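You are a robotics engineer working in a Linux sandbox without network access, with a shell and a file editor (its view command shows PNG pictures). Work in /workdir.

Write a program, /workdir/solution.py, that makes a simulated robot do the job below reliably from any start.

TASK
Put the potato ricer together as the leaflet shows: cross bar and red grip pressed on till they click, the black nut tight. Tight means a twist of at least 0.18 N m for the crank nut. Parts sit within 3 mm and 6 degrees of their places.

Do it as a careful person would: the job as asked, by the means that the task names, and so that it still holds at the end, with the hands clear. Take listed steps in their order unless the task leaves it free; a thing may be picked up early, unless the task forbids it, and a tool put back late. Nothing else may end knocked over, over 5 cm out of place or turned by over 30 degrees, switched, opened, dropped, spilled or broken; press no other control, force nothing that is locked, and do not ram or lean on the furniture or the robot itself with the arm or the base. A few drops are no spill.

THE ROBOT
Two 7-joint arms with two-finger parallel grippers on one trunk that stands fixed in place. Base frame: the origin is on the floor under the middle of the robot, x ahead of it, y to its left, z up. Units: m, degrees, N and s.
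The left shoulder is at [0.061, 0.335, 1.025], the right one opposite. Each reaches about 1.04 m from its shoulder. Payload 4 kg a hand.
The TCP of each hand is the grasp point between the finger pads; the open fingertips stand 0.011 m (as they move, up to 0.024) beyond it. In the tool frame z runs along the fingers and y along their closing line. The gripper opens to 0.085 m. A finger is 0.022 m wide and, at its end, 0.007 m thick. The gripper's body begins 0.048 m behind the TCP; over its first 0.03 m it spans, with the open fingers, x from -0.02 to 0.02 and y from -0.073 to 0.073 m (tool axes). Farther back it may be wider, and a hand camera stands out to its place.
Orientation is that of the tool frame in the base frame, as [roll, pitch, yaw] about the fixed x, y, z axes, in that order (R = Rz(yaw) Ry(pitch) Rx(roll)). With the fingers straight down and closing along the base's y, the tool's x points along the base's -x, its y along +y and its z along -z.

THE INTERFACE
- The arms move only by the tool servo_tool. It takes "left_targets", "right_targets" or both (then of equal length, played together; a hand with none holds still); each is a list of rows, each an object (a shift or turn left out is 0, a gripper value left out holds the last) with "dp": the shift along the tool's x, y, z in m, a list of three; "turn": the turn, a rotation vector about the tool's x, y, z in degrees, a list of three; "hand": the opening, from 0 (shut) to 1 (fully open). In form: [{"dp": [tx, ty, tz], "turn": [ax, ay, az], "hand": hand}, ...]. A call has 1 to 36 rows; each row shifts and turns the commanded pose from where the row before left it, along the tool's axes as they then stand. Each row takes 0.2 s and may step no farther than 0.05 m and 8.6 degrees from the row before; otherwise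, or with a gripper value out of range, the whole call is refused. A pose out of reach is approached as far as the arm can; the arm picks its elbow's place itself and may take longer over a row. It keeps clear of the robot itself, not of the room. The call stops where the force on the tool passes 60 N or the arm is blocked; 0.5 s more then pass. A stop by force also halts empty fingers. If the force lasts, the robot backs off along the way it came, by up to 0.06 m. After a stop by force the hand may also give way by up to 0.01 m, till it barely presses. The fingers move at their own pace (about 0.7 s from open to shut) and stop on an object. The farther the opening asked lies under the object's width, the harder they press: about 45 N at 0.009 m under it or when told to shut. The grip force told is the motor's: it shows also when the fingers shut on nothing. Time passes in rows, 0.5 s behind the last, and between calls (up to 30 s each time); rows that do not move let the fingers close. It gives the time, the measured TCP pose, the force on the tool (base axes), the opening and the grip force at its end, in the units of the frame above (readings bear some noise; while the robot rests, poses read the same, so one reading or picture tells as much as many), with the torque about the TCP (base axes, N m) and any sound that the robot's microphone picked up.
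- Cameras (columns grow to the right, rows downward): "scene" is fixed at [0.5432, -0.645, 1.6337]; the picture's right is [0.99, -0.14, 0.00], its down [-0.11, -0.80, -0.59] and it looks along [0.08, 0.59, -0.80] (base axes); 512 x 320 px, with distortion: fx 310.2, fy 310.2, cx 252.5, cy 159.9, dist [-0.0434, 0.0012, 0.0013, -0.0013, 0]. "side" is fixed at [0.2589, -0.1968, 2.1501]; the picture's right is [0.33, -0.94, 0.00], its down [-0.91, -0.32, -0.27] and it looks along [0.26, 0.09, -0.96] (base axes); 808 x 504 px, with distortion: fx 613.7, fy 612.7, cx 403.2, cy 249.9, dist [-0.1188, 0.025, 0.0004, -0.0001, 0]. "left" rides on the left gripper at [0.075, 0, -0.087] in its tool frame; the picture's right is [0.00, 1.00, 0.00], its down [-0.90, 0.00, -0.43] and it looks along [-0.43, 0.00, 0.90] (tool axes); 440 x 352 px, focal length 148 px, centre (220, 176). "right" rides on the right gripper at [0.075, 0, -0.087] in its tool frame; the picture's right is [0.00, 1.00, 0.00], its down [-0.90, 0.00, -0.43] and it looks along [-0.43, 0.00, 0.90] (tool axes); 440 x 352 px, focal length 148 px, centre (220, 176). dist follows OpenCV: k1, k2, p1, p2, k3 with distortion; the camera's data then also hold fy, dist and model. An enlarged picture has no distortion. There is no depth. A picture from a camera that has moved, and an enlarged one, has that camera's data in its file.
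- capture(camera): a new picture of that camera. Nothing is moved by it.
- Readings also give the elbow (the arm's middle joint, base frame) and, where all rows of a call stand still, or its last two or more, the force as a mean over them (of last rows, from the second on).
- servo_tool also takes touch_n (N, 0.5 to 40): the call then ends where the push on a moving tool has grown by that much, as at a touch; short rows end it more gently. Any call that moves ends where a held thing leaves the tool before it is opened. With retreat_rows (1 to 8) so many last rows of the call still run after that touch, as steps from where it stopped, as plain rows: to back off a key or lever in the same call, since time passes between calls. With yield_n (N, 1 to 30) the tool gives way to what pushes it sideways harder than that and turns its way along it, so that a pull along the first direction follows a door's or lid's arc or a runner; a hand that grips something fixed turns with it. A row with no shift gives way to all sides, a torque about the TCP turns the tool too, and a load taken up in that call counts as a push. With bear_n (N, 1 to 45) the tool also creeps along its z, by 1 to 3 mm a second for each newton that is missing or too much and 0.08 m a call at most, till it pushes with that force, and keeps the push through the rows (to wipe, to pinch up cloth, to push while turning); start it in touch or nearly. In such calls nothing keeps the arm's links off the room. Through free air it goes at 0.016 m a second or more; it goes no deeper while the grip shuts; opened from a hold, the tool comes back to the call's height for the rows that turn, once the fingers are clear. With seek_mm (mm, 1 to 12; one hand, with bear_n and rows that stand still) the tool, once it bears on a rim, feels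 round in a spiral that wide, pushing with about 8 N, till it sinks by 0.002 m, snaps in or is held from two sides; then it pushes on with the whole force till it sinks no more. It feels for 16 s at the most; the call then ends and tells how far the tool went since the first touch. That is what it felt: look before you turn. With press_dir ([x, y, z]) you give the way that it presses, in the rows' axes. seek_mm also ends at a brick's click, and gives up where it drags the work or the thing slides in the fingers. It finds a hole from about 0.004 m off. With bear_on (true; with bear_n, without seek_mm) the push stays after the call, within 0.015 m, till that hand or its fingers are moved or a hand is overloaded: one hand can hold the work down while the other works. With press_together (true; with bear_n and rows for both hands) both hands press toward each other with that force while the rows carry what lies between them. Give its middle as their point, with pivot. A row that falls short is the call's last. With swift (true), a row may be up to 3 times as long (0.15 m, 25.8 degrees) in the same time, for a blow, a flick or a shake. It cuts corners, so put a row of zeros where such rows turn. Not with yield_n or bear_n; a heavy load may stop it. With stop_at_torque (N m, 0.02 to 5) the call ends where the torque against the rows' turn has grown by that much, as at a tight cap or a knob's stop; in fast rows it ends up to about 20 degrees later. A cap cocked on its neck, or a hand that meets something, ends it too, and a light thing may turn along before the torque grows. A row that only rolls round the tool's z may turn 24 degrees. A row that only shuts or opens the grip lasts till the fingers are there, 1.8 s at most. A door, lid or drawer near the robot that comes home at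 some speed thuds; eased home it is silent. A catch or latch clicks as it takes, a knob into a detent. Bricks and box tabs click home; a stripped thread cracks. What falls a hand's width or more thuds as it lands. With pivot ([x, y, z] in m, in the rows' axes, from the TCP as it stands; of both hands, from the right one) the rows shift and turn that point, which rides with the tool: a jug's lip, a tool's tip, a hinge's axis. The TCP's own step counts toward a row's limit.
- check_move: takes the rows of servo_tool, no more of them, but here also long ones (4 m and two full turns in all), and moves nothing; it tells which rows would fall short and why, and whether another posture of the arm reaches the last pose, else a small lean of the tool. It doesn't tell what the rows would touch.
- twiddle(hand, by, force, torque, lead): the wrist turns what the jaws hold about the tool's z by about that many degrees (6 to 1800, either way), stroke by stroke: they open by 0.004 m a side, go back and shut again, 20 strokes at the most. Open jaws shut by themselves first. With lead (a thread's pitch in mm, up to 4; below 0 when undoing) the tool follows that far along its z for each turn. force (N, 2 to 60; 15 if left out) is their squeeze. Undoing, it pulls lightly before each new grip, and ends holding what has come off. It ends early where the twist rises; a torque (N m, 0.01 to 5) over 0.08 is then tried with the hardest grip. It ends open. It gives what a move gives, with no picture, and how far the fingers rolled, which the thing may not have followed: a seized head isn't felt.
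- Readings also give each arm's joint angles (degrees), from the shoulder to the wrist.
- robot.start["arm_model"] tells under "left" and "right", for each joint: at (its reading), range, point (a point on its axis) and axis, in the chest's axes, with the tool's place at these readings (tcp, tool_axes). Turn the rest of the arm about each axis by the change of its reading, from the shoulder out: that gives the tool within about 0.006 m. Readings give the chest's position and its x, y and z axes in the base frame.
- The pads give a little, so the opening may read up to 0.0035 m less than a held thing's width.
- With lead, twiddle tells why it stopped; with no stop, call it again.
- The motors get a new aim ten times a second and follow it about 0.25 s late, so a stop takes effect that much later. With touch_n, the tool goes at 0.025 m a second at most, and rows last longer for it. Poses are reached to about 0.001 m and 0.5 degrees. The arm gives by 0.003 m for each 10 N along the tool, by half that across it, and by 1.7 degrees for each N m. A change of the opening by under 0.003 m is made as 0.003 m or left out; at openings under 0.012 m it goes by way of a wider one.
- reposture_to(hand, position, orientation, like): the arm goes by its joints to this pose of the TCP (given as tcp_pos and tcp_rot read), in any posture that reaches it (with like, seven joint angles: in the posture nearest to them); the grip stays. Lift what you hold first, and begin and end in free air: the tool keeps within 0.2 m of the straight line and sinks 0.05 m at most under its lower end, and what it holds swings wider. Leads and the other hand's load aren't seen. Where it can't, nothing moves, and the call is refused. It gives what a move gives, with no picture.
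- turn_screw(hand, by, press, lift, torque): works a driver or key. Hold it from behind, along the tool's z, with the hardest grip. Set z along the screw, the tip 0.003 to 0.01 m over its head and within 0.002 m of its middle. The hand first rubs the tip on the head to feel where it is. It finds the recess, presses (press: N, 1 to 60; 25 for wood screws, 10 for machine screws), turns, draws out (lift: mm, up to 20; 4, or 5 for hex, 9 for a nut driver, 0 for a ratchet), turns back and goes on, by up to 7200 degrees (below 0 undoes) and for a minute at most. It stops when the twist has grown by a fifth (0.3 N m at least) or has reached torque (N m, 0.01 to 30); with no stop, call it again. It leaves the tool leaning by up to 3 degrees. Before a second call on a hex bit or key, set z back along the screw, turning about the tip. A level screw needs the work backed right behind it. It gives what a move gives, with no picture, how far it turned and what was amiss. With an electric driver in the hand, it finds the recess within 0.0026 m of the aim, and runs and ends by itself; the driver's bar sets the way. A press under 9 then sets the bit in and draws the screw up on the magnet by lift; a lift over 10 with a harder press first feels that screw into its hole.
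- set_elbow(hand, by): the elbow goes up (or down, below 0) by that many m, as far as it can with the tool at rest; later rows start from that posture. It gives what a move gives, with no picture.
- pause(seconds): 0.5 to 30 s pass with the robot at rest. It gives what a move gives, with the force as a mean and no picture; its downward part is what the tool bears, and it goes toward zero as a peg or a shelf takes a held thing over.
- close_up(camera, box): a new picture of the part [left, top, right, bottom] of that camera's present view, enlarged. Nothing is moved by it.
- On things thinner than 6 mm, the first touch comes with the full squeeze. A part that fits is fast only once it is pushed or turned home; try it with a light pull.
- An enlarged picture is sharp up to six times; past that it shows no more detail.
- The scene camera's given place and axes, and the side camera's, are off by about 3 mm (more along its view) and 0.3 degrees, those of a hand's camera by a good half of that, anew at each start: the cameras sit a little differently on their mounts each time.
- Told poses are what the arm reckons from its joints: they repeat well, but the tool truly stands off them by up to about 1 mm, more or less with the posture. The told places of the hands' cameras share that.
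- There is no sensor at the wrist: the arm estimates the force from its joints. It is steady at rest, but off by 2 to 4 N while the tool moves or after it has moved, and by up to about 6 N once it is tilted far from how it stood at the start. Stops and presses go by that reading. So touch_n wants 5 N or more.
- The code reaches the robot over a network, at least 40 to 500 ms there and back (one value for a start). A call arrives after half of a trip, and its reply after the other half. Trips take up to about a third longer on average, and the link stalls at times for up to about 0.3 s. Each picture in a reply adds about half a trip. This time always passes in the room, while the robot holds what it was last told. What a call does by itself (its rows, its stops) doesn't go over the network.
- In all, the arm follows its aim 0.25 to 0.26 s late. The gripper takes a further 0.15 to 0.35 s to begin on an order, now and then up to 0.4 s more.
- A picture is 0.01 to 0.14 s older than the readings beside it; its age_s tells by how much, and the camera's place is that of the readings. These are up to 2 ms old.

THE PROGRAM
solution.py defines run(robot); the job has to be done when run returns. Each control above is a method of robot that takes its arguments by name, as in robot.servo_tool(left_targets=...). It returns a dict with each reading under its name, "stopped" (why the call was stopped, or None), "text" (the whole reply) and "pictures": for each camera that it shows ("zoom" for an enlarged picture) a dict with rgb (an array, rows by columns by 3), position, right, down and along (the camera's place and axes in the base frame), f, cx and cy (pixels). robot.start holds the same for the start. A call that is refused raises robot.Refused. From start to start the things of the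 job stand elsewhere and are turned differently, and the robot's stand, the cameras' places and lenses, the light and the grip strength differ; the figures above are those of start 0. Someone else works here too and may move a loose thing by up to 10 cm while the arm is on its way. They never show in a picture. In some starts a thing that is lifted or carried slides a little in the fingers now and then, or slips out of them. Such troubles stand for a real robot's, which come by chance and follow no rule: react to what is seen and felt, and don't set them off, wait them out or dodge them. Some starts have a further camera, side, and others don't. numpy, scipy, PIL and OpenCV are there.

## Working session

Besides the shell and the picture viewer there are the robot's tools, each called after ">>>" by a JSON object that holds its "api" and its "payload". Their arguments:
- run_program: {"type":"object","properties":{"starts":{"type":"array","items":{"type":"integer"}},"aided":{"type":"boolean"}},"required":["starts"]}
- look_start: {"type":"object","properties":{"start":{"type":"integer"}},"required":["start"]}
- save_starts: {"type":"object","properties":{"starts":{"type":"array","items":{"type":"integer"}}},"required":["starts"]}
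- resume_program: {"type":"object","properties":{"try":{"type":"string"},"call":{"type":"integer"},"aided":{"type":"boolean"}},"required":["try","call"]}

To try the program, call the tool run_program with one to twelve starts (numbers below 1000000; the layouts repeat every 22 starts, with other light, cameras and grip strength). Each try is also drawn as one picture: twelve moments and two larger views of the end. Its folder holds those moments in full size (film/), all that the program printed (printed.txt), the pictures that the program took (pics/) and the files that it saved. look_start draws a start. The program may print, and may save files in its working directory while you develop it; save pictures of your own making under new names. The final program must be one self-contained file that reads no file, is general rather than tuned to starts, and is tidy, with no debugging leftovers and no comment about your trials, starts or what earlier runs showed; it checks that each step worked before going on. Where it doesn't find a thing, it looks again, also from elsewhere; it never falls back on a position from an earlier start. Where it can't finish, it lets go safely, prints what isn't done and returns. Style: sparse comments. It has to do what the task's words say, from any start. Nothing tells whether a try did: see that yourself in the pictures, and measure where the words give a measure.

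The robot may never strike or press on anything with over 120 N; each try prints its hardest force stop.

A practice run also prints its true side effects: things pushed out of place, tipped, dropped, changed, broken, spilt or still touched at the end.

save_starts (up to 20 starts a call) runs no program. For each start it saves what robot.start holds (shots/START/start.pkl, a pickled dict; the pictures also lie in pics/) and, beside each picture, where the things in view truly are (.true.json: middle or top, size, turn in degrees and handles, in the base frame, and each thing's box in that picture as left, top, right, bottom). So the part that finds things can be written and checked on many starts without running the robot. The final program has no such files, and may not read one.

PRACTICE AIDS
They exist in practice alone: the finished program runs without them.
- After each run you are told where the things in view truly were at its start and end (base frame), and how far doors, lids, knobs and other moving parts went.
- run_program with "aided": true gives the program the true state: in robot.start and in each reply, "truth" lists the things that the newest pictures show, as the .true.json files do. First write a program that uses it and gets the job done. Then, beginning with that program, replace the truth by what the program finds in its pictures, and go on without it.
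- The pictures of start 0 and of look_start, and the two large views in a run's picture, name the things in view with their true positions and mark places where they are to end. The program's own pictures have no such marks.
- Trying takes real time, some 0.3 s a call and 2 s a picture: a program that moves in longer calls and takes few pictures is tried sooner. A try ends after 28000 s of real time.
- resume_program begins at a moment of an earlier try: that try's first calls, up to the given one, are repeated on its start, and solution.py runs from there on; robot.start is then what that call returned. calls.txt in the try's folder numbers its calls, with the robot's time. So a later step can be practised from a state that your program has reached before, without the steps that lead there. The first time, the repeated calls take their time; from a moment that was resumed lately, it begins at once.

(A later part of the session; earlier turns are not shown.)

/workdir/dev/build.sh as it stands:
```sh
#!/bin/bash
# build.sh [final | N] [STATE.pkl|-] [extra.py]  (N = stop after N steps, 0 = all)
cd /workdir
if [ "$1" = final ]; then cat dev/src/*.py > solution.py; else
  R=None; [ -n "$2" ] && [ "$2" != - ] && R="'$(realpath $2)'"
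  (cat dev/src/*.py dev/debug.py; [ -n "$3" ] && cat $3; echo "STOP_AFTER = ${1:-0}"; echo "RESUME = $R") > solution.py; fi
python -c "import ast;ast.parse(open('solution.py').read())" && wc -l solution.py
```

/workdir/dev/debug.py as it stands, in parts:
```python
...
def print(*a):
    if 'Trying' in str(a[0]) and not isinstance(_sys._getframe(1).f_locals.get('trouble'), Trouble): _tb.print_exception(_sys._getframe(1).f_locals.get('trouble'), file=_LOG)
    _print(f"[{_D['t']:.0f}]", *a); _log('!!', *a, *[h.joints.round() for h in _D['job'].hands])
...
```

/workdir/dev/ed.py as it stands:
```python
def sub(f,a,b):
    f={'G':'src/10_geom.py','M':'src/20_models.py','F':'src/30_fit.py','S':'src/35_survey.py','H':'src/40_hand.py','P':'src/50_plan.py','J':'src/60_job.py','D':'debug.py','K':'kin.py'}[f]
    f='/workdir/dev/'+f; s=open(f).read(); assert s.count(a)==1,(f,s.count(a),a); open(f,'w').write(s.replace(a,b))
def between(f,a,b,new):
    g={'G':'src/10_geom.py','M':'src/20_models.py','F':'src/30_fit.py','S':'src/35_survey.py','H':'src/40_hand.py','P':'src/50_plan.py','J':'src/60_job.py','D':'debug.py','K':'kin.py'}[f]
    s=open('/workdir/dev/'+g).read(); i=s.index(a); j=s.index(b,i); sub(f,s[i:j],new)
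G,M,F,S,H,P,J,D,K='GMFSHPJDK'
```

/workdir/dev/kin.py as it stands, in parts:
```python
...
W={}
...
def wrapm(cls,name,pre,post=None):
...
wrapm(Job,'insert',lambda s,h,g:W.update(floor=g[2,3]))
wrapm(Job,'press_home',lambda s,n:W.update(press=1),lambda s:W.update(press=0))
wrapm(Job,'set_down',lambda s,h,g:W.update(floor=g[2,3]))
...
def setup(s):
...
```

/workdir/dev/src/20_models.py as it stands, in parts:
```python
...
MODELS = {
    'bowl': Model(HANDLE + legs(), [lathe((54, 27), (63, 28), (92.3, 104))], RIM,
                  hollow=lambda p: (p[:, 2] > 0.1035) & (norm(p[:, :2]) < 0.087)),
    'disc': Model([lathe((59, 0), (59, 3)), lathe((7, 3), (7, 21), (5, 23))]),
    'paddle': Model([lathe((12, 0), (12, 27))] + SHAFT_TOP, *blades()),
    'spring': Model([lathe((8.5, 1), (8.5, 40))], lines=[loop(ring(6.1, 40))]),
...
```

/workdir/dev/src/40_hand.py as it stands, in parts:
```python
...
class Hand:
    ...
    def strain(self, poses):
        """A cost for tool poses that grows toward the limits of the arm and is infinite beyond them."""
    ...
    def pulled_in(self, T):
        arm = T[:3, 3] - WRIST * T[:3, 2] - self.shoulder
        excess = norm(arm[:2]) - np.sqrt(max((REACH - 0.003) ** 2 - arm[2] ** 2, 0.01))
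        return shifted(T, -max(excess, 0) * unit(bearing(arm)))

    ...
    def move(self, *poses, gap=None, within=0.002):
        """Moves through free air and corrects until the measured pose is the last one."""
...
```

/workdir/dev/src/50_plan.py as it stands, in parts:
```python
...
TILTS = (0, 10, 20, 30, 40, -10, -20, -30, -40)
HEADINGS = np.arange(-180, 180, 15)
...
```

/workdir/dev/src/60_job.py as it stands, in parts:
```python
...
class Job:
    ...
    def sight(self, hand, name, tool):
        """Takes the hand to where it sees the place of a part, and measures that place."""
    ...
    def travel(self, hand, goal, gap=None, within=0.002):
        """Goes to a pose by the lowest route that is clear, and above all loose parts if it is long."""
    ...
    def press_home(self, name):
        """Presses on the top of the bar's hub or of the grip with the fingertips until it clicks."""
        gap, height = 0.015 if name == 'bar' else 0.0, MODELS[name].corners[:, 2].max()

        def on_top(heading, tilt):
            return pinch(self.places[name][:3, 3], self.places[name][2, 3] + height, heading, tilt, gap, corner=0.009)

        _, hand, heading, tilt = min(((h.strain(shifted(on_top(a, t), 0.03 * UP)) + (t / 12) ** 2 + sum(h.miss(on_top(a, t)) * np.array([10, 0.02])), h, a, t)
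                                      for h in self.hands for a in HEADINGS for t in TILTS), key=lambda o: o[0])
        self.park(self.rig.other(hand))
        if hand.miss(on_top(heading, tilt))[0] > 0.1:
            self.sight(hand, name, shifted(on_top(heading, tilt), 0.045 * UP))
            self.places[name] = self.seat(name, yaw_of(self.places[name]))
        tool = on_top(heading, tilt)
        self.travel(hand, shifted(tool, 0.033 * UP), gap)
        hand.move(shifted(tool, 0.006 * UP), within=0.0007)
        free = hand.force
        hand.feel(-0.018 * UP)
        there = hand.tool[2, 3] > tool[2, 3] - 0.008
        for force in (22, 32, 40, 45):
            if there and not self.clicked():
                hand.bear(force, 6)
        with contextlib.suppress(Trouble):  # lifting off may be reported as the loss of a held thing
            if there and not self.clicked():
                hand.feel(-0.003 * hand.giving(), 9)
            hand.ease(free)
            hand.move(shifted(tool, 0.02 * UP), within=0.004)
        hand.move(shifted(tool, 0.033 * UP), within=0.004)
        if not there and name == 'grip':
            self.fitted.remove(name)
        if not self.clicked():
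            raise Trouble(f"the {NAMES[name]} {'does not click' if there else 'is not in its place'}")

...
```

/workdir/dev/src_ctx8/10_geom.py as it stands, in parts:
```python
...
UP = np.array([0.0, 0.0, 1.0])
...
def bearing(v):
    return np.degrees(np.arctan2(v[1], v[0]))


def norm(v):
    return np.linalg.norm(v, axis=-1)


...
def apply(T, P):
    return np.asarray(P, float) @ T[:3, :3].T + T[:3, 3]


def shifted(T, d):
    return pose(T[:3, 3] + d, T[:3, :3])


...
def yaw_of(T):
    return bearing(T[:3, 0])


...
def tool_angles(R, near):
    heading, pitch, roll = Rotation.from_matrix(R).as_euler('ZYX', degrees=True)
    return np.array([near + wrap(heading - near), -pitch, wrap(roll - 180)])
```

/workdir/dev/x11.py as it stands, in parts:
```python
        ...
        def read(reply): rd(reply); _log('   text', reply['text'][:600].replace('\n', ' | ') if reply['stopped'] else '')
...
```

View /workdir/dev/m.png

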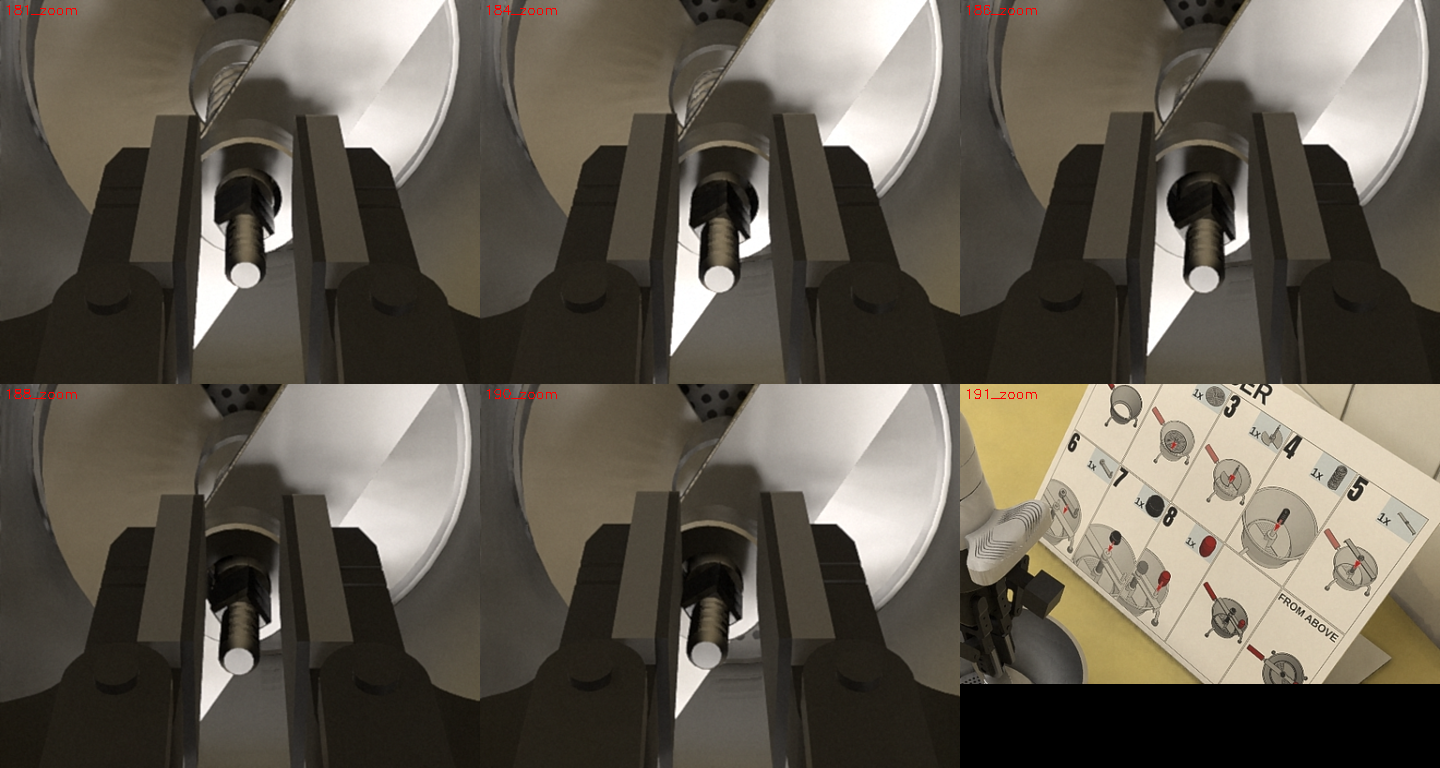

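```bash
cd /workdir/dev; cp -r src src_ctx9a; cat > e_tmp.py <<'E'
from ed import *
sub(J,'''        """Presses on the top of the bar's hub or of the grip with the fingertips until it clicks."""
        gap, height = 0.015 if name == 'bar' else 0.0, MODELS[name].corners[:, 2].max()
''','''        """Presses with the fingertips on the bar, either side of its hub, or on top of the grip until it clicks."""
        gap, height, headings, clear = 0.0, MODELS[name].corners[:, 2].max(), HEADINGS, 0.033
        if name == 'bar':
            gap, height, headings, clear = 0.034, 0.014, yaw_of(self.places[name]) + np.array([90, 270]), 0.043
''')
sub(J,'''h.strain(shifted(on_top(a, t), 0.03 * UP))''','''h.strain(shifted(on_top(a, t), clear * UP))''')
sub(J,'''for h in self.hands for a in HEADINGS for t in TILTS), key''','''for h in self.hands for a in headings for t in TILTS), key''')
sub(J,'''self.sight(hand, name, shifted(on_top(heading, tilt), 0.045 * UP))''','''self.sight(hand, name, hand.pulled_in(shifted(on_top(heading, tilt), (clear + 0.012) * UP)))''')
sub(J,'''        self.travel(hand, shifted(tool, 0.033 * UP), gap)''','''        self.travel(hand, shifted(tool, clear * UP), gap)''')
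sub(J,'''        hand.move(shifted(tool, 0.033 * UP), within=0.004)
        if not there''','''        hand.move(shifted(tool, clear * UP), within=0.004)
        if not there''')
E
python e_tmp.py; python - <<'E'
s=open('kin.py').read()
s=s.replace("wrapm(Job,'press_home',lambda s,n:W.update(press=1),lambda s:W.update(press=0))","""def _pr(s):
    h=min(s.hands,key=lambda h:norm((h.tool-s.places['bowl'])[:2,3])); a=tool_angles(h.tool[:3,:3],0)
    W.update(press=0,o=W['o']+f" P{h.name[0]}{a[0]:.0f}/{a[1]:.0f}:{float(h.strain(h.tool)):.1f}")
wrapm(Job,'press_home',lambda s,n:W.update(press=1),_pr)""")
open('kin.py','w').write(s)
E
(timeout 280 python kin.py | cut -c1-200 > k1.txt &  timeout 280 python kin.py -m 3 | cut -c1-200 > k2.txt; wait); grep -o "^ *[0-9]*\||ba[^|]*\|!!.*" k1.txt | paste -s | sed 's/\t *\([0-9]*\)\t/\n\1 /g'; grep -o "^ *[0-9]*\||ba[^|]*\|!!.*" k2.txt | paste -s | sed 's/\t *\([0-9]*\)\t/\n\1 /g'
```

```text
 0	|ba l10:8s r10:1 Pr-20/10:0.4 
1 |ba l-0:1 Pl-5/-0:0.1 
2 |ba l40:6 Pl-5/10:1.0 
3 |ba l20:2 Pl-4/10:0.1 
4 |ba r20:1 Pr-0/10:0.2 
5 |ba l20:1 Pl3/10:1.3 
6 |ba l-0:8s l10:1 Pl5/10:0.1 
7 |ba l-0:1 Pl-1/-0:0.1 
8 |ba l30:1 Pr81/10:2.1 
9 |ba l10:1 Pl2/-0:0.2 
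10 |ba l10:1 Pl-0/10:0.0 
11 |ba l20:1 Pl-90/20:1.8 
12 |ba l10:2 Pl0/10:0.1 
13 |ba l10:2 Pl6/10:0.0 
14 |ba l10:2 Pl2/10:0.0 
15 |ba l40:2 Pl-90/10:1.0 
16 |ba l10:9s l20:1 Pl-5/10:0.1 
17 |ba l20:3s Pl-7/10:0.0 
18 |ba l10:7 Pl-20/10:0.1 
19 |ba l30:3 Pl-2/10:0.4 
20 |ba l20:8 l20:1 Pl6/10:0.3 
21 |ba l30:4 Pr-7/-0:0.0 
 0	|ba l10:8s r10:1 Pr-20/10:0.4 
1 |ba l-0:1 Pl-5/-0:0.1 
2 |ba r40:10 r-0:1 Pr-5/-0:0.0 
3 |ba l20:2 Pl-4/10:0.1 
4 |ba r30:3 Pr-0/10:0.2 
5 |ba l20:1 Pl3/10:1.3 
6 |ba r20:3 Pr5/10:0.0 
7 |ba l-0:1 Pl-1/-0:0.1 
8 |ba l30:1 Pr81/10:2.1 
9 |ba l40:4 Pl2/-0:0.2 
10 |ba l10:1 Pl0/10:0.0 
11 |ba l20:2 Pl-90/20:1.8 
12 |ba l10:2 Pl0/10:0.1 
13 |ba l10:2 Pl6/10:0.0 
14 |ba l10:2 Pl2/10:0.0 
15 |ba l10:0 Pl-90/10:1.0 
16 |ba l20:2s Pl-5/10:0.1 	!!Trying again: no hand can get at the nut. !!Trying again: no hand can get at the nut. !!Trying again: no hand can get at the nut
17 |ba l20:2s Pl-7/10:0.0 
18 |ba r30:4 Pr-20/20:1.4 
19 |ba r30:2 Pr-2/10:1.4 
20 |ba l20:8 l20:1 Pl6/10:0.3 
21 |ba l30:4 Pr-7/-0:0.0 
```

```bash
cd /workdir/dev; (for s in 1 2 4; do timeout 190 python kin.py -m $s | sed "s/^/m$s /"; done > k1.txt &  for s in 5 6 7; do timeout 190 python kin.py -m $s | sed "s/^/m$s /"; done > k2.txt; wait); wc -l k1.txt k2.txt; grep -h '!!' k1.txt k2.txt | cut -c1-260
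```

```text
   50 k1.txt
   63 k2.txt
  113 total
m1  4 |di r10:1 |pa r10:0 |sp r10:0 |ba r20:2 Pr0/10:0.2 |cr l10:0 |nu r10:0 [l0 200] |gr !!rying again: no hand can get at the red grip. !!rying again: no hand can get at the red grip. !!rying again: no hand can get at the red grip. !!rying again: no hand can
m5  4 |di r10:1 |pa r10:0 |sp r10:0 |ba r20:2 Pr-0/10:0.2 |cr l30:1 |nu r20:1 [l0 200] |gr !!rying again: no hand can get at the red grip. !!rying again: no hand can get at the red grip. !!rying again: no hand can get at the red grip. !!rying again: no hand ca
```

```bash
cd /workdir/dev; cat > e13.py <<'E'
import sys; sys.argv=['kin.py']
import kin; from kin import *
for seed,s,n in ((1,4,'grip'),(5,4,'grip'),(3,16,'nut'),(None,4,'grip'),(None,16,'nut')):
    kin.seed=seed; P,leaf=kin.setup(s)
    c=apply(P[n],MODELS[n].middle); print(seed,s,n,c.round(3),round(bearing(P[n][:3,2])),'bowl',P['bowl'][:2,3].round(3),round(yaw_of(P['bowl'])),'d',norm((c-P['bowl'][:3,3])[:2]).round(3),'leaf',leaf[1][0,3].round(3))
E
python e13.py
```

```text
1 4 grip [ 0.77  -0.005  0.754] 71 bowl [0.669 0.   ] -90 d 0.101 leaf 0.89
5 4 grip [ 0.8   -0.003  0.754] 61 bowl [0.669 0.   ] -90 d 0.131 leaf 0.89
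3 16 nut [ 0.752 -0.057  0.749] 0 bowl [ 0.629 -0.055] -95 d 0.123 leaf 0.89
None 4 grip [ 0.83  -0.005  0.754] 78 bowl [0.669 0.   ] -90 d 0.161 leaf 0.89
None 16 nut [ 0.776 -0.012  0.749] 0 bowl [ 0.629 -0.055] -95 d 0.153 leaf 0.89
```

```bash
cd /workdir; dev/build.sh 0
```

```text
2149 solution.py
```

>>> {"api": "run_program", "payload": {"starts": [228,231,239,225], "aided": true}}

```text
start 228: the program ran to its end; ended at 689 s after 514 calls; force stops 0; side effects: none; picture: runs/063_start228/film.png
truly, at the start (base frame, m): ricer bowl middle [0.679, -0.089, 0.792], turned -9.0 degrees; sieve disc middle [0.754, -0.498, 0.751], turned 102.0 degrees; pressing paddle middle [0.753, -0.287, 0.794], turned 8.0 degrees; coil spring middle [0.644, -0.291, 0.76], turned 54.0 degrees; crank arm middle [0.748, 0.295, 0.754], turned 99.0 degrees; cross bar middle [0.616, 0.177, 0.752], turned -14.0 degrees; crank nut middle [0.672, -0.392, 0.749], turned -176.0 degrees; crank grip middle [0.839, 0.122, 0.753], turned 130.0 degrees
truly, at the end (base frame, m): ricer bowl middle [0.676, -0.09, 0.792], turned -10.0 degrees; sieve disc middle [0.726, -0.092, 0.781], turned 146.0 degrees; pressing paddle middle [0.727, -0.091, 0.828], turned 161.0 degrees; coil spring middle [0.728, -0.091, 0.822], turned -97.0 degrees; crank arm middle [0.761, -0.098, 0.872], turned -12.0 degrees; cross bar middle [0.727, -0.091, 0.845], turned -11.0 degrees; crank nut middle [0.728, -0.091, 0.88], turned -101.0 degrees; crank grip middle [0.797, -0.105, 0.883], turned -63.0 degrees
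[69] Trying again: the paddle slipped out of the right hand.
[558] Trying again: the red grip is not where it was.
[685] The potato ricer is put together.
[689] c-p 7 n-p 98 c-b -2 n [ 0.728 -0.091] 0.87 tilt 1 clicks 2 twist 0.43 cpu 54

start 231: the program ran to its end; ended at 782 s after 481 calls; force stops 0; side effects: none; picture: runs/063_start231/film.png
truly, at the start (base frame, m): ricer bowl middle [0.665, 0.005, 0.792], turned 0.0 degrees; sieve disc middle [0.669, -0.185, 0.751], turned -7.0 degrees; pressing paddle middle [0.828, -0.224, 0.794], turned -28.0 degrees; coil spring middle [0.735, -0.367, 0.76], turned -121.0 degrees; crank arm middle [0.759, 0.195, 0.754], turned 137.0 degrees; cross bar middle [0.624, 0.294, 0.752], turned -77.0 degrees; crank nut middle [0.59, -0.33, 0.749], turned -12.0 degrees; crank grip middle [0.777, 0.373, 0.753], turned -172.0 degrees
truly, at the end (base frame, m): ricer bowl middle [0.665, 0.006, 0.792], turned 0.0 degrees; sieve disc middle [0.714, 0.014, 0.781], turned -2.0 degrees; pressing paddle middle [0.714, 0.014, 0.827], turned -180.0 degrees; coil spring middle [0.715, 0.014, 0.822], turned 119.0 degrees; crank arm middle [0.749, 0.013, 0.872], turned -1.0 degrees; cross bar middle [0.715, 0.014, 0.845], turned 1.0 degrees; crank nut middle [0.715, 0.013, 0.88], turned 51.0 degrees; crank grip middle [0.785, 0.013, 0.883], turned -132.0 degrees
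[777] The potato ricer is put together.
[782] c-p -1 n-p -129 c-b -1 n [0.715 0.013] 0.87 tilt 1 clicks 2 twist 0.44 cpu 46

start 239: the program ran to its end; ended at 768 s after 486 calls; force stops 0; side effects: none; picture: runs/063_start239/film.png
truly, at the start (base frame, m): ricer bowl middle [0.687, 0.068, 0.792], turned -92.0 degrees; sieve disc middle [0.551, -0.187, 0.751], turned 166.0 degrees; pressing paddle middle [0.833, -0.223, 0.794], turned 178.0 degrees; coil spring middle [0.714, -0.26, 0.76], turned -112.0 degrees; crank arm middle [0.644, 0.304, 0.754], turned -160.0 degrees; cross bar middle [0.544, 0.12, 0.752], turned 84.0 degrees; crank nut middle [0.717, -0.189, 0.749], turned -164.0 degrees; crank grip middle [0.552, 0.337, 0.753], turned -38.0 degrees
truly, at the end (base frame, m): ricer bowl middle [0.685, 0.069, 0.792], turned -92.0 degrees; sieve disc middle [0.692, 0.019, 0.781], turned -174.0 degrees; pressing paddle middle [0.692, 0.018, 0.827], turned -89.0 degrees; coil spring middle [0.691, 0.018, 0.822], turned 37.0 degrees; crank arm middle [0.692, -0.016, 0.872], turned -90.0 degrees; cross bar middle [0.691, 0.018, 0.845], turned 88.0 degrees; crank nut middle [0.692, 0.017, 0.88], turned 166.0 degrees; crank grip middle [0.692, -0.052, 0.883], turned 33.0 degrees
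[762] The potato ricer is put together.
[768] c-p -1 n-p -105 c-b 2 n [0.692 0.017] 0.87 tilt 1 clicks 2 twist 0.46 cpu 47

start 225: the program ran to its end; ended at 577 s after 440 calls; force stops 0; side effects: none; picture: runs/063_start225/film.png
truly, at the start (base frame, m): ricer bowl middle [0.656, -0.003, 0.792], turned -87.0 degrees; sieve disc middle [0.561, -0.284, 0.751], turned -91.0 degrees; pressing paddle middle [0.723, -0.273, 0.794], turned 85.0 degrees; coil spring middle [0.671, -0.411, 0.76], turned -143.0 degrees; crank arm middle [0.74, 0.333, 0.754], turned -139.0 degrees; cross bar middle [0.62, 0.207, 0.752], turned -14.0 degrees; crank nut middle [0.81, -0.111, 0.749], turned 107.0 degrees; crank grip middle [0.572, 0.315, 0.753], turned -87.0 degrees
truly, at the end (base frame, m): ricer bowl middle [0.651, -0.007, 0.792], turned -89.0 degrees; sieve disc middle [0.659, -0.056, 0.781], turned -60.0 degrees; pressing paddle middle [0.66, -0.056, 0.827], turned -89.0 degrees; coil spring middle [0.66, -0.057, 0.822], turned 10.0 degrees; crank arm middle [0.66, -0.091, 0.872], turned -90.0 degrees; cross bar middle [0.66, -0.057, 0.845], turned -89.0 degrees; crank nut middle [0.66, -0.057, 0.88], turned 0.0 degrees; crank grip middle [0.661, -0.127, 0.883], turned 31.0 degrees
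[196] Trying again: the fingers missed the crank arm.
[574] The potato ricer is put together.
[577] c-p -1 n-p 89 c-b -1 n [ 0.66  -0.057] 0.87 tilt 1 clicks 2 twist 0.52 cpu 45
```

```bash
cd /workdir; python dev/an.py 063; for d in runs/063_*; do sed -n '/STEP 3/,/STEP 4/p' $d/log.txt | grep -A9 "bear 18" | cut -c1-150; done
```

```text
== 063_start225
[43|30] seek h-1.9
[176|149] * stopped in row 1 left hand: the held thing left the tool; the commanded pose is now the measured one
[196|167] !! Trying again: the fingers missed the crank arm. 
   nut:  2390 [0.18 0.49]   2410 [0.52] 
== 063_start228
[67|55] * stopped in row 5 right hand: the held thing left the tool; the commanded pose is now the measured one
[69|56] !! Trying again: the paddle slipped out of the right hand. 
[217|182] * stopped in row 1 right hand: the held thing left the tool; the commanded pose is now the measured one
[258|211] seek h-0.3
[558|409] ident left grip [0.06, 0.06] NO
[558|409] fail inspect [0.06, 0.06]
[558|409] !! Trying again: the red grip is not where it was. 
   nut:  2308 [0.09 0.15 0.19 0.23 0.29 0.37]   2328 [0.43] 
== 063_start231
[159|95] seek h-0.6
[230|146] * stopped in row 1 left hand: the held thing left the tool; the commanded pose is now the measured one
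   nut:  2339 [0.34]   2379 [0.3  0.44] 
== 063_start239
[66|34] seek h-2.2
[617|379] crank 0.29 0.31 ends [0.29, 0.2, 0.17, 0.12] err [-1.9 -0.4  0. ] yaw -0.1 tilt 0.0/0 z [0.859, 0.887]
[620|381] crank 0.27 0.32 ends [0.27, 0.2, 0.17, 0.13] err [-2.2 -0.   0. ] yaw -0.6 tilt 0.0/0 z [0.859, 0.887]
[664|407] * repostured left [ -64.   36. -101.   99. -130.  -72.  138.] [ -3.   4.   0. 100.  -2.  54.   4.] 0.0004123105625617206, 0.1118385709378806
   nut:  2366 [0.43]   2386 [0.46] 
[158|135]    bear 18 {} f [ 0.   2.9 14.4] h 0.2
[169|145]    aligned [-0.47  0.2   0.14] 0.18deg
[171|146]    feel True f [-1.6  1.9  1.2] [ 0.6704 -0.0565  0.8728]
[173|147]    bear 22 {} f [ 0.   1.5 22.8] [ 0.67   -0.0559  0.8722]
[174|148]    * heard: snap
[174|148]    bear 32 {} f [ 1.3  1.3 32.5] [ 0.6697 -0.0553  0.8717]
[176|149]    * stopped in row 1 (left hand): the held thing left the tool; the commanded pose is now the measured one
[178|151] STEP 4 crank
[191|160]    bear 18 {} f [ 5.4 -2.6 13.4] h -0.1
[204|170]   bowl moved 1.6 score 0.53 err [-0.2 -2.4] yaw -0.4 tilt 0.0/0 z [0.74, 0.844]
[204|171]   sight paddle 0.32 seen 1.00 d [-0.7  0.6] err [-0.5  0.   0.5] yaw 0.7 tilt 0.0/0 z [0.773, 0.882]
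[208|175]    aligned [-0.56 -0.24  0.04] 0.11deg
[210|176]    feel True f [-1.9  1.4  1.2] [ 0.7288 -0.0835  0.8731]
[212|177]    bear 22 {} f [-0.2  1.2 21.6] [ 0.7267 -0.0836  0.8725]
[214|178]    * heard: snap
[214|178]    bear 32 {} f [-1.6  1.1 32.7] [ 0.7259 -0.0837  0.8714]
[217|182]    * stopped in row 1 (right hand): the held thing left the tool; the commanded pose is now the measured one
[220|184] STEP 4 crank
[210|134]    bear 18 {} f [ 6.1  0.1 14.5] h 0.1
[223|142]    aligned [-0.05 -0.21 -0.46] 0.33deg
[225|143]    feel True f [ 2.6 -0.7  1.5] [0.7135 0.0113 0.8739]
[227|144]    bear 22 {} f [ 0.7 -0.6 20.4] [0.7122 0.0113 0.8729]
[229|145]    * heard: snap
[229|145]    bear 32 {} f [ 0.  -0.8 31.7] [0.7106 0.0117 0.872 ]
[230|146]    * stopped in row 1 (left hand): the held thing left the tool; the commanded pose is now the measured one
[233|148] STEP 4 crank
[218|144]    bear 18 {} f [ 0.6  2.4 15.7] h -1.2
[225|149] STEP 4 crank
```

```bash
cd /workdir; sed -n '/STEP 4/,/STEP 8/p' runs/063_start228/log.txt | cut -c1-230
```

```text
[220|184] STEP 4 crank
[224|189] truth {'arm': ([0.748, 0.295, 0.754], 99.0, 0), 'nut': ([0.672, -0.392, 0.749], -176.0, 0), 'grip': ([0.839, 0.122, 0.753], 130.0, 85)}
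[224|189] survey 4 {'bowl': ([0.728, -0.09], -9, 0), 'crank': ([0.754, 0.262], 100, 0), 'grip': ([0.851, 0.11], -44, 83), 'nut': ([0.672, -0.389], 0, 0)}
[224|190]   ident left crank [(0.42), (0.42), (0.33), (0.33)] 0.42 seen 1.00 err [-1.1  0.5  0. ] yaw 1.3 tilt 0.0/0 z [0.74, 0.768]
[224|190] plan crank left cost 1.9 FINAL [0.752 0.266 0.768] [-80.  30.   0.] -> [ 0.728 -0.089  0.859] [-32.  30.   0.] slide [0. 0.]
[230|193]   ident left crank [(0.45), (0.45), (0.31), (0.31)] 0.45 seen 1.00 err [-0.5  1.5  0. ] yaw 0.2 tilt 0.0/0 z [0.74, 0.768]
[230|194]   inspect crank 0.45 seen 0.67 err [0.9 1.3 0. ] yaw -2.0 tilt 0.0/0 z [0.74, 0.768]
[238|200]   held crank 0.39 gain 0.01 gap 0.0221 d [-1.4 -0.1  2.1] rot -1.2 | nominal err [1.2 1.3 0. ] yaw -2.0 tilt 0.0/0 z [0.74, 0.768]
[244|204]   bowl moved 3.7 score 0.51 err [-0.9  1.2] yaw -0.3 tilt 0.0/0 z [0.74, 0.844]
[244|205]   sight paddle 0.27 seen 1.00 d [-0.5 -0.6] err [0.6 0.7 0.5] yaw 1.0 tilt 0.0/0 z [0.773, 0.882]
[244|206]   held crank 0.34 gain 0.02 gap 0.0221 d [-4.   0.1  6. ] rot 2.2 | nominal err [0.5 2.3 0.2] yaw -2.1 tilt 0.2/0 z [0.893, 0.922]
[247|209]    aligned [-0.08 -0.26  0.3 ] 0.35deg
[249|210]    feel True f [-0.7 -1.1  1.3] h 9.7
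[258|211]    * the left tool went since the first touch: [-0.0001, 0.0024, -0.0103] | stopped in row 4 (left hand): it sank and bears again, or is held from two sides; the commanded pose is now th
[258|211]    bear seek {} f [-2.3 -2.1  0.2] h -0.3
[258|212]   held crank 0.33 gain 0.02 gap 0.0221 d [-1.6  0.3  2. ] rot 0.1 | nominal err [0.5 2.9 0.1] yaw -2.0 tilt 1.0/1 z [0.858, 0.887]
[260|213]    bear 8 {} f [-3.3 -2.5  7.4] h -0.5
[264|217] STEP 5 nut
[268|223] truth {'arm': ([0.699, -0.07, 0.87], 148.0, 6), 'nut': ([0.672, -0.392, 0.749], -176.0, 0), 'grip': ([0.839, 0.122, 0.753], 130.0, 85)}
[268|223] survey 4 {'bowl': ([0.728, -0.086], -9, 0), 'grip': ([0.852, 0.11], -40, 83), 'nut': ([0.67, -0.391], 0, 0)}
[268|224]   ident right nut [(0.44), (0.44), (0.29), (0.28)] 0.44 seen 1.00 err [-1.4  1.6  0. ] yaw 166.5 tilt 0.0/0 z [0.74, 0.758]
[268|224] plan nut right cost 0.5 FINAL [ 0.669 -0.39   0.769] [ 0. 20.  0.] -> [ 0.73  -0.087  0.877] [24. 20.  0.] slide [0. 0.]
[274|227]   ident right nut [(0.48), (0.48), (0.21), (0.2)] 0.48 seen 1.00 err [-1.2  0.8  0. ] yaw 164.5 tilt 0.0/0 z [0.74, 0.758]
[274|228]   inspect nut 0.44 seen 1.00 err [-1.2  0.8  0. ] yaw 164.4 tilt 0.0/0 z [0.74, 0.758]
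[282|234]   held nut 0.36 gain 0.05 gap 0.0296 d [-0.8 -0.2  0.8] rot 0.7 | nominal err [-1.2  0.   0. ] yaw 164.4 tilt 0.0/0 z [0.74, 0.758]
[287|237]   bowl moved 3.7 score 0.50 err [-2.2 -1.3] yaw -0.1 tilt 0.0/0 z [0.74, 0.844]
[287|238]   sight paddle 0.30 seen 0.39 d [ 0.7 -0.3] err [-1.6  0.6  0.5] yaw 1.7 tilt 0.0/0 z [0.773, 0.882]
[287|239]   held nut 0.31 gain 0.01 gap 0.0296 d [-1.1 -0.   1.1] rot -1.0 | nominal err [-1.5  0.5 -0. ] yaw 163.9 tilt 0.2/0 z [0.894, 0.912]
[291|243]    aligned [-0.1  -0.03  0.1 ] 0.50deg
[293|244]    feel True f [-2.1 -0.4  1.5] h -0.5
[293|245]   held nut 0.35 gain 0.01 gap 0.0296 d [-1.4 -0.1  0.8] rot -0.4 | nominal err [-0.7  0.7 -0.5] yaw 166.3 tilt 0.4/0 z [0.877, 0.895]
[295|246]    bear 8 {} f [-0.2  0.7  7.9] h -0.6
[299|250] STEP 6 None
[299|250] pair right 88
[302|253]   bowl moved 0.9 score 0.50 err [-2.3 -1.1] yaw -0.1 tilt 0.0/0 z [0.74, 0.844]
[302|254]   crank 0.47 0.54 ends [(0.47), (0.44), (0.2), (0.15)] err [ 0.8 -1.4  3. ] yaw 1.2 tilt 0.0/5 z [0.851, 0.888]
[302|254]   nut right 0.36 err [-1.9  0.4  0. ] yaw 163.0 tilt 0.0/0 z [0.877, 0.895] crank 149.2 err [ 0.8 -1.4  3. ] yaw 1.2 tilt 0.0/5 z [0.851, 0.888]
[302|254] pair right 88
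[327|272]   stroke wound 108 [-0.04] post after [-0.4 -0.4 -0.2] [-0.6 -1.1  7.6] c-p 0 n-p 84 c-b 154 n [ 0.729 -0.088] 0.876 tilt 5
[340|279]   stroke wound 268 [0.01] post after [ 0.  -0.2  0.1] [ 0.7 -0.3  8.2] c-p 0 n-p -70 c-b 150 n [ 0.729 -0.089] 0.876 tilt 5
[353|286]   stroke wound 428 [0.] post after [ 0.   0.  -0.4] [-1.2  0.1  7. ] c-p 0 n-p 131 c-b 148 n [ 0.728 -0.089] 0.875 tilt 5
[365|292]   stroke wound 588 [-0.01] post after [-0.2  0.1  0. ] [-1.5 -1.2  8.5] c-p 1 n-p -23 c-b 146 n [ 0.729 -0.089] 0.875 tilt 5
[378|298]   stroke wound 748 [0.04] post after [ 0.5  0.  -0.1] [ 1.5 -0.3  7.5] c-p 0 n-p 179 c-b 142 n [ 0.728 -0.089] 0.874 tilt 5
[390|304]   stroke wound 908 [0.] post after [ 0.1 -0.3  0. ] [-0.1  1.6  8.9] c-p 0 n-p 23 c-b 140 n [ 0.729 -0.089] 0.874 tilt 5
[403|310]   stroke wound 1068 [-0.01] post after [ 0.  -0.3 -0.7] [0.8 0.4 6.6] c-p 0 n-p -132 c-b 135 n [ 0.728 -0.089] 0.873 tilt 5
[414|316]   stroke wound 1228 [-0.02] post after [ 0.1 -0.6  0. ] [-1.2 -0.7  8.9] c-p 0 n-p 71 c-b 133 n [ 0.728 -0.089] 0.873 tilt 5
[427|323]   stroke wound 1388 [-0.] post after [-0.2  0.   0.1] [-1.4  0.2 11.3] c-p 0 n-p -86 c-b 130 n [ 0.728 -0.089] 0.873 tilt 5
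[440|329]   stroke wound 1548 [0.02] post after [0.2 0.5 0.4] [0.4 0.5 9.1] c-p 0 n-p 117 c-b 127 n [ 0.728 -0.089] 0.872 tilt 5
[452|335]   stroke wound 1708 [0.02] post after [0.3 0.2 0.3] [ 0.2 -0.9  8.4] c-p -1 n-p -32 c-b 117 n [ 0.729 -0.089] 0.872 tilt 5
[464|341]   stroke wound 1868 [-0.04] post after [-0.4 -0.3  0.2] [1.8 0.9 7.6] c-p 1 n-p 178 c-b 110 n [ 0.729 -0.089] 0.871 tilt 3
[477|349]    swing w2000 -60 t14 twist 0.03 [0.4 0.4 0. ] tq 0.04 f [-1.2  1.6  9.2] c-p 4 n-p 21 c-b 110 n [ 0.728 -0.09 ] 0.871 tilt 1
[478|350]    swing w2028 -60 t14 twist 0.02 [ 0.3  0.3 -0.1] tq -0.02 f [ 0.6  1.2 -1. ] c-p 4 n-p 21 c-b 110 n [ 0.728 -0.089] 0.871 tilt 1
[479|351]   stroke wound 2028 [0.   0.03] post after [ 0.3  0.3 -0.1] [-1.2  1.6  9.2] c-p 5 n-p 21 c-b 111 n [ 0.729 -0.089] 0.871 tilt 2
[488|356]    swing w2028 70 t14 twist -0.00 [ 0.  -0.1 -0.1] tq 0.14 f [-1.4 -1.5  8.1] c-p 5 n-p -8 c-b 111 n [ 0.729 -0.088] 0.871 tilt 2
[489|357]    swing w2058 40 t14 twist 0.02 [ 0.4 -0.4  0. ] tq 0.11 f [-2.8 -1.6  9. ] c-p 6 n-p -38 c-b 112 n [ 0.729 -0.088] 0.871 tilt 1
[491|358]    swing w2088 10 t14 twist 0.02 [ 0.3 -0.3  0.3] tq 0.01 f [-2.5  1.1  8.9] c-p 7 n-p -67 c-b 112 n [ 0.73  -0.089] 0.871 tilt 0
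[493|359]    swing w2118 -20 t14 twist 0.02 [ 0.3 -0.4  0.3] tq 0.06 f [-2.  0.  8.] c-p 7 n-p -97 c-b 112 n [ 0.73  -0.089] 0.87 tilt 0
[494|360]    swing w2148 -50 t14 twist 0.36 [ 5.1 -0.3 -1.6] tq 0.35 f [-2.4 -0.5  7.9] c-p 7 n-p -123 c-b 109 n [ 0.728 -0.089] 0.87 tilt 0
[496|361]    swing w2178 -50 t14 twist 0.29 [ 4.   0.1 -0.8] tq 0.28 f [-1.7  2.5 -0.7] c-p 7 n-p -124 c-b 109 n [ 0.728 -0.089] 0.871 tilt 0
[498|362]   stroke wound 2178 [-0.    0.02  0.02  0.02  0.36] post after [ 1.3  1.  -0.7] [-2.4 -0.5  7.9] c-p 7 n-p -123 c-b 111 n [ 0.728 -0.089] 0.871 tilt 0
[506|367]    swing w2178 80 t14 twist 0.09 [1.2 0.7 1.3] tq -0.06 f [-3.2 -0.3  0.3] c-p 7 n-p -142 c-b 110 n [ 0.728 -0.088] 0.87 tilt 0
[508|368]    swing w2198 50 t14 twist 0.15 [2.  0.5 1.4] tq 0.29 f [-1.8 -0.8  0.1] c-p 7 n-p -172 c-b 110 n [ 0.728 -0.089] 0.87 tilt 0
[509|369]    swing w2228 30 t14 twist 0.19 [2.6 0.3 0.9] tq 0.11 f [-0.6 -0.1  0. ] c-p 7 n-p 169 c-b 109 n [ 0.728 -0.089] 0.87 tilt 0
[511|370]    swing w2248 10 t14 twist 0.23 [3.2 0.1 0.8] tq 0.27 f [-1.8  0.7  0.2] c-p 7 n-p 149 c-b 109 n [ 0.728 -0.089] 0.87 tilt 0
[512|371]    swing w2268 -10 t14 twist 0.29 [ 4.1 -0.2  0.6] tq 0.38 f [-3.  -1.2  1.9] c-p 8 n-p 130 c-b 109 n [ 0.728 -0.089] 0.87 tilt 0
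[513|372]    swing w2288 -30 t14 twist 0.37 [ 5.2 -0.6  0.4] tq 0.4 f [-3.9 -1.2  1.3] c-p 7 n-p 111 c-b 108 n [ 0.728 -0.089] 0.87 tilt 0
[515|373]   stroke wound 2308 [0.09 0.15 0.19 0.23 0.29 0.37] post after [ 0.1 -1.5  0.8]  c-p 7 n-p 111 c-b 112 n [ 0.729 -0.088] 0.871 tilt 0
[522|378]    swing w2308 80 t14 twist 0.43 [ 6.  -0.3 -0.9] tq 0.31 f [-1.8  0.5  0.1] c-p 8 n-p 99 c-b 106 n [ 0.727 -0.089] 0.87 tilt 1
[524|379]   stroke wound 2328 [0.43] post after [-0.3 -0.3 -0.8]  c-p 7 n-p 98 c-b 111 n [ 0.729 -0.089] 0.871 tilt 0
[530|384] STEP 7 None
[534|387]   bowl moved 0.9 score 0.50 err [-2.2 -1. ] yaw -0.1 tilt 0.0/0 z [0.74, 0.844]
[534|388]   crank 0.45 0.48 ends [(0.59), (0.45), (0.44), (0.18)] err [-1.6 -1.1  0. ] yaw -1.0 tilt 0.0/0 z [0.859, 0.887]
[534|388]   nut right 0.34 err [-1.7 -0.5  0. ] yaw -16.5 tilt 0.0/0 z [0.871, 0.889] crank 101.0 err [-1.6 -1.1  0. ] yaw -1.0 tilt 0.0/0 z [0.859, 0.887]
[542|394]    swing w2328 40 t14 twist 0.01 [0.1 0.1 0.2] tq 0.06 f [-0.6 -1.8 -1.2] c-p 7 n-p 98 c-b 151 n [ 0.729 -0.09 ] 0.87 tilt 1
[548|399]   bowl moved 1.2 score 0.51 err [-1.7 -2.1] yaw -0.1 tilt 0.0/0 z [0.74, 0.844]
[548|400]   crank 0.49 0.48 ends [(0.56), (0.49), (0.17), (0.14)] err [-0.6 -1.7  0. ] yaw -0.7 tilt 0.0/0 z [0.859, 0.887]
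[548|400]   nut right 0.32 err [-2.1 -0.3  0. ] yaw -46.0 tilt 0.0/0 z [0.871, 0.889] crank 141.3 err [-0.6 -1.7  0. ] yaw -0.7 tilt 0.0/0 z [0.859, 0.887]
[548|400] STEP 8 grip
```

```bash
cd /workdir; for d in runs/0[3-6]*_start*; do [ -f $d/log.txt ] && echo -n "$(basename $d):$(grep -h 'clicks 2' $d/log.txt | grep -o 'c-p [-0-9]*') "; done | tr ' ' '\n' | paste -s | sed 's/c-p\t//g' | fold -w 200
```

```text
030_start11:	030_start27:	031_start27:	032_start27:	033_start27:	034_start27:	035_start27:	036_start11:	037_start24:0	037_start28:-1	037_start40:1	037_start55:0	038_star
t55:	039_start55:	040_start55:	041_start1:	041_start12:	041_start14:	041_start7:	042_start1:	043_start1:	044_start12:	045_start12:	046_start44:0	046_start48:-1	
046_start60:0	046_start64:-2	049_start103:	050_start103:	051_start200:	051_start201:-1	051_start202:-1	051_start203:0	052_start202:	053_start200:0	054_start200:0	055_start202:	056_star
t204:-1	056_start205:1	056_start206:-2	056_start207:0	057_start208:1	057_start209:0	057_start210:	057_start211:0	058_start210:	059_start210:	060_start212:0	060_start213:0	060_start214:0	
060_start215:0	061_start216:-2	061_start217:0	061_start218:0	061_start219:-1	062_start217:	063_start225:-1	063_start228:7	063_start231:-1	063_start239:-1
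```

```bash
cd /workdir; cat > dev/creep.py <<'E'
import glob,re,sys
for d in sorted(glob.glob('/workdir/runs/0[3-9]*_start*')):
    if int(d.split('/')[-1][:3])<int(sys.argv[1]): continue
    try: L=open(d+'/log.txt').read().splitlines()
    except OSError: continue
    S=[l for l in L if ' stroke wound' in l and 'c-b' in l]
    if len(S)<6: continue
    n=[l for l in L if re.search(r'\]   nut \w+',l)][0]; p=[l for l in L if '] pair' in l][1]
    ahead=(float(re.search(r'crank ([-\d.]+)',n).group(1))-float(p.split()[-1]))%360
    cb=[float(re.search(r'c-b ([-\d]+)',l).group(1)) for l in S]; cp=[re.search(r'c-p ([-\d]+)',l).group(1) for l in S]
    ti=[l.split()[-1] for l in S]; w=[int(re.search(r'wound ([-\d]+)',l).group(1)) for l in S]
    left=[(c-cb[-1]+20)%360-20 for c in cb]
    print(d.split('/')[-1],f'ahead {ahead:.0f}',' '.join(f'{a:.0f}' + (f'({t},{c})' if int(t)<5 else '') for a,t,c in zip(left,ti,cp))[:170])
E
python dev/creep.py 37
```

```text
037_start24 ahead 59 44 43 41 39 38 35 33(4,-1) 29(1,-1) 1(0,-1) 0(0,-1) -1(0,-1) 0(0,-1)
037_start28 ahead 287 271 269 267 266 265 264 263 263 261(3,-1) 259(1,-2) 119(0,-2) 2(0,-1) 1(0,-1) 0(0,-1)
037_start40 ahead 96 85 80 78 75 72 68 67 65 61 57 55 53(3,-1) 48(2,-1) 2(0,0) 3(0,0) 2(0,0) 0(0,0) 0(0,0) 0(0,0)
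037_start55 ahead 274 262 260 258 257 254 251 250 250 247(4,-1) 244(2,0) 217(0,0) 19(0,-1) 1(0,-1) 1(0,0) 0(0,0) 1(0,0) 0(0,0)
046_start44 ahead 208 190 186 185 181 178 175 174 171 166(4,0) 163(2,-1) 145(0,0) -1(0,0) 1(0,0) 0(0,0) 0(0,0)
046_start48 ahead 286 272 270 266 263 260 258 256 255 252(4,0) 248(2,-1) 225(0,-2) 32(0,-2) 1(0,-1) 1(0,-1) 0(0,-1)
046_start60 ahead 195 179 178 178 175 173 172 171 169 166(3,-1) 162(1,-2) 29(0,-2) 0(0,-1) 0(0,-1) -1(0,-1) -1(0,-1) 0(0,0)
046_start64 ahead 301 287 286 284 283 281 279 278 277 273(3,-1) 268(1,-2) 129(0,-2) 0(0,-2) 0(0,-1) 0(0,-1)
051_start200 ahead 59 44 42 40 38 37 33 31(4,-1) 28(1,-1) 1(0,0) 0(0,-1) 0(0,0) 0(0,0) 0(0,0)
051_start201 ahead 287 273 272 271 270 269 267 266 265 263(4,-1) 260(2,-1) 226(0,-2) 31(0,-1) 0(0,-1) 0(0,0) -1(0,-1) 0(0,0)
051_start202 ahead 301 288 286 283 282 280 279 275 273 268(4,0) 265(2,-1) 242(0,-2) 44(0,-2) 1(0,-2) 0(0,-2) 0(0,-1) 0(0,-1) 0(0,-1)
051_start203 ahead 61 46 45 44 40 38 36 34(4,0) 28(1,-2) 2(0,-1) 1(0,-1) 1(0,-1) 0(0,-1)
056_start204 ahead 286 273 272 269 266 263 261 258 254 252(3,-1) 248(1,-2) 120(0,-2) 2(0,-1) 1(0,-1) 1(0,-1) 0(0,-1)
056_start205 ahead 104 89 88 87 86 85 82 80 75 72(4,0) 68(1,0) 0(1,-1) 0(0,0) -1(0,0) 0(0,0) 0(0,1)
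056_start206 ahead 73 60 59 53 49 47 46 44 43 40 34 30 25(3,-1) 19(1,-1) -1(0,-2) 0(0,-2) -1(0,-2) 0(0,-1)
056_start207 ahead 106 91 87 86 85 82 79 78 75 70(4,0) 68(1,-1) 0(0,-1) 1(0,0) 1(0,0) 0(0,0)
057_start208 ahead 286 273 272 271 270 269 269 267 267 265(3,-1) 264(1,-1) 121(0,-2) 1(0,-1) 0(0,-1) 0(0,-1) 0(0,0) 0(0,0) 0(0,0)
057_start209 ahead 244 230 228 226 224 221 216 212 208 207 203 199 198 195(4,0) 190(2,-1) 185(1,-1) 143(0,-1) 5(0,-1) 0(0,-1) 0(0,-1) 0(0,0) 0(0,0) 0(0,0)
057_start211 ahead 276 263 262 261 260 257 256 254 251 249(4,0) 246(2,-1) 218(0,-1) 19(0,-1) 1(0,0) 0(0,0) 0(0,0)
060_start212 ahead 77 60 57 56 52 51 46 45 42 41(4,0) 38(3,-1) 17(0,-1) 1(0,0) 0(0,0) 0(0,0)
060_start213 ahead 196 178 178 176 175 172 171 168 166 163(3,-1) 161(1,0) 32(0,-1) 1(0,-1) 0(0,0) 0(0,0)
060_start214 ahead 193 181 179 176 173 171 169 166 163 158(3,-1) 156(1,-1) 23(0,-2) 1(0,-1) 0(0,-1) 0(0,-1)
060_start215 ahead 280 264 263 262 261 260 259 258 257 256 255(4,0) 254(2,-1) 252(0,-2) 88(0,-1) 0(0,-1) -1(0,-1) -1(0,-1) 0(0,0) 0(0,0)
061_start216 ahead 124 107 106 102 101 97 95 94 90 84 80(3,-1) 69(0,-2) 1(0,-2) 0(0,-2) 0(0,-2)
061_start217 ahead 273 259 257 256 256 255 254 254 254 250 245 243 240(3,-1) 238(1,-1) 176(0,-1) 18(0,-1) 1(0,-1) -1(0,-1) 0(0,0) 0(0,0)
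061_start218 ahead 318 305 303 302 300 298 295 294 293 289(4,0) 285(2,-1) 254(0,-2) 59(0,-2) 2(0,-1) 0(0,-1) 0(0,-1) 0(0,-1) 0(0,-1) 0(0,-1) 0(0,0)
061_start219 ahead 60 46 44 43 43 39 35 29(4,-1) 25(1,-1) 1(0,-1) 1(0,0) 1(0,0) 0(0,0) 0(0,-1)
063_start225 ahead 60 48 46 40 37 35 31 24(4,0) 19(1,-1) 3(0,0) 2(0,0) 2(0,0) 0(0,0)
063_start228 ahead 61 43 39 37 35 31 29 24 22 19 16 6 -1(3,1) 0(2,5) 0(0,7) 1(0,7) 0(0,7)
063_start231 ahead 251 237 234 232 231 228 226 223 219 216 212 201 198 190(4,-1) 186(3,-1) 181(1,-2) 146(0,-2) 11(0,-2) 0(0,-2) 0(0,-2) 0(0,-1) 0(0,-1) 0(0,-1)
063_start239 ahead 274 260 256 255 252 249 245 241 238 236 235 230 224(3,-1) 220(1,-2) 173(0,-2) 15(0,-1) 2(0,-1) 1(0,-1) 1(0,-1) 0(0,-1) 0(0,-1)
```

```bash
cd /workdir; cat > dev/e14.py <<'E'
import glob,re,sys
out=[]
for d in sorted(glob.glob('/workdir/runs/0[3-9]*_start*')):
    if int(d.split('/')[-1][:3])<37: continue
    try: L=open(d+'/log.txt').read().splitlines()
    except OSError: continue
    S=[l for l in L if ' stroke wound' in l and 'c-b' in l]
    if len(S)<6: continue
    n=[l for l in L if re.search(r'\]   nut \w+',l)][0]; p=[l for l in L if '] pair' in l][1]
    ahead=(float(re.search(r'crank ([-\d.]+)',n).group(1))-float(p.split()[-1]))%360
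    cb=[float(re.search(r'c-b ([-\d]+)',l).group(1)) for l in S]; w=[int(re.search(r'wound ([-\d]+)',l).group(1))+ahead-10 for l in S]
    tr=[(a-b+20)%360-20 for a,b in zip(cb,cb[1:])]
    k=next((i for i,t in enumerate(tr) if t>15),None)
    if k is not None: out.append((round(w[k+1]-tr[k]), round(w[1]-w[0]), '<=' if (cb[k+1]-cb[-1]+20)%360-20<5 else ''))
print(sorted(out))
E
python dev/e14.py; grep -n "turning_pair\|tighten\|stroke\|wound" dev/debug.py dev/kin.py dev/an.py | cut -c1-170
```

```text
[(2163, 210, ''), (2166, 200, ''), (2167, 210, ''), (2170, 200, ''), (2171, 210, ''), (2172, 200, ''), (2172, 210, ''), (2173, 200, ''), (2176, 210, ''), (2177, 180, ''), (2177, 200, ''), (2177, 200, ''), (2177, 210, ''), (2178, 160, ''), (2178, 210, ''), (2179, 200, ''), (2180, 200, ''), (2194, 160, ''), (2194, 160, '<='), (2198, 140, ''), (2205, 140, ''), (2219, 160, '<='), (2238, 210, '<='), (2243, 210, '<='), (2245, 260, '<='), (2281, 260, '<='), (2302, 200, '<='), (2312, 260, '<='), (2316, 260, '<='), (2324, 260, '<=')]
dev/debug.py:95:    if hand.gap < .033 and 'free' in _D and s.wound >= RUN_DOWN and 'grip' not in s.fitted:
dev/debug.py:97:        _log(f'   swing w{s.wound:.0f} {hand.aim[3]:.0f} t{tilt} twist {tw:.2f}', d.round(1), 'tq', round(hand.torque[2], 2), 'f', hand.force.round(1), _y
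dev/debug.py:98:def _a_stroke(s, r, F, hand, stop, *a): _D['twist'] = r[-1]; _log(f'  stroke wound {s.wound:.0f}', np.round(r, 2), 'post after', (stop.force - _D['free'])
dev/debug.py:99:_wrap(Job, 'grasp_nut', None, _b_grasp); _wrap(Job, 'stroke', _a_stroke)
dev/debug.py:114:_wrap(Job, 'turning_pair', lambda s, r, F, *a: _log('pair', r[0].name, round(r[1])))
dev/debug.py:128:              job={k: v for k, v in vars(job).items() if k in ('places', 'fitted', 'wound', 'clicks_before', 'doubted')},
dev/kin.py:75:def _stroke(s,hand,stop,tilt,low,high,t,tw):
dev/kin.py:77:    s.swing(hand,high,tilt,23); s.swing(hand,low,tilt,16); s.wound+=999; return [.4]
dev/kin.py:78:Job.stroke=_stroke
dev/an.py:10:        if b.startswith('stroke'): st.append(b.split('post')[0][12:]); continue
```

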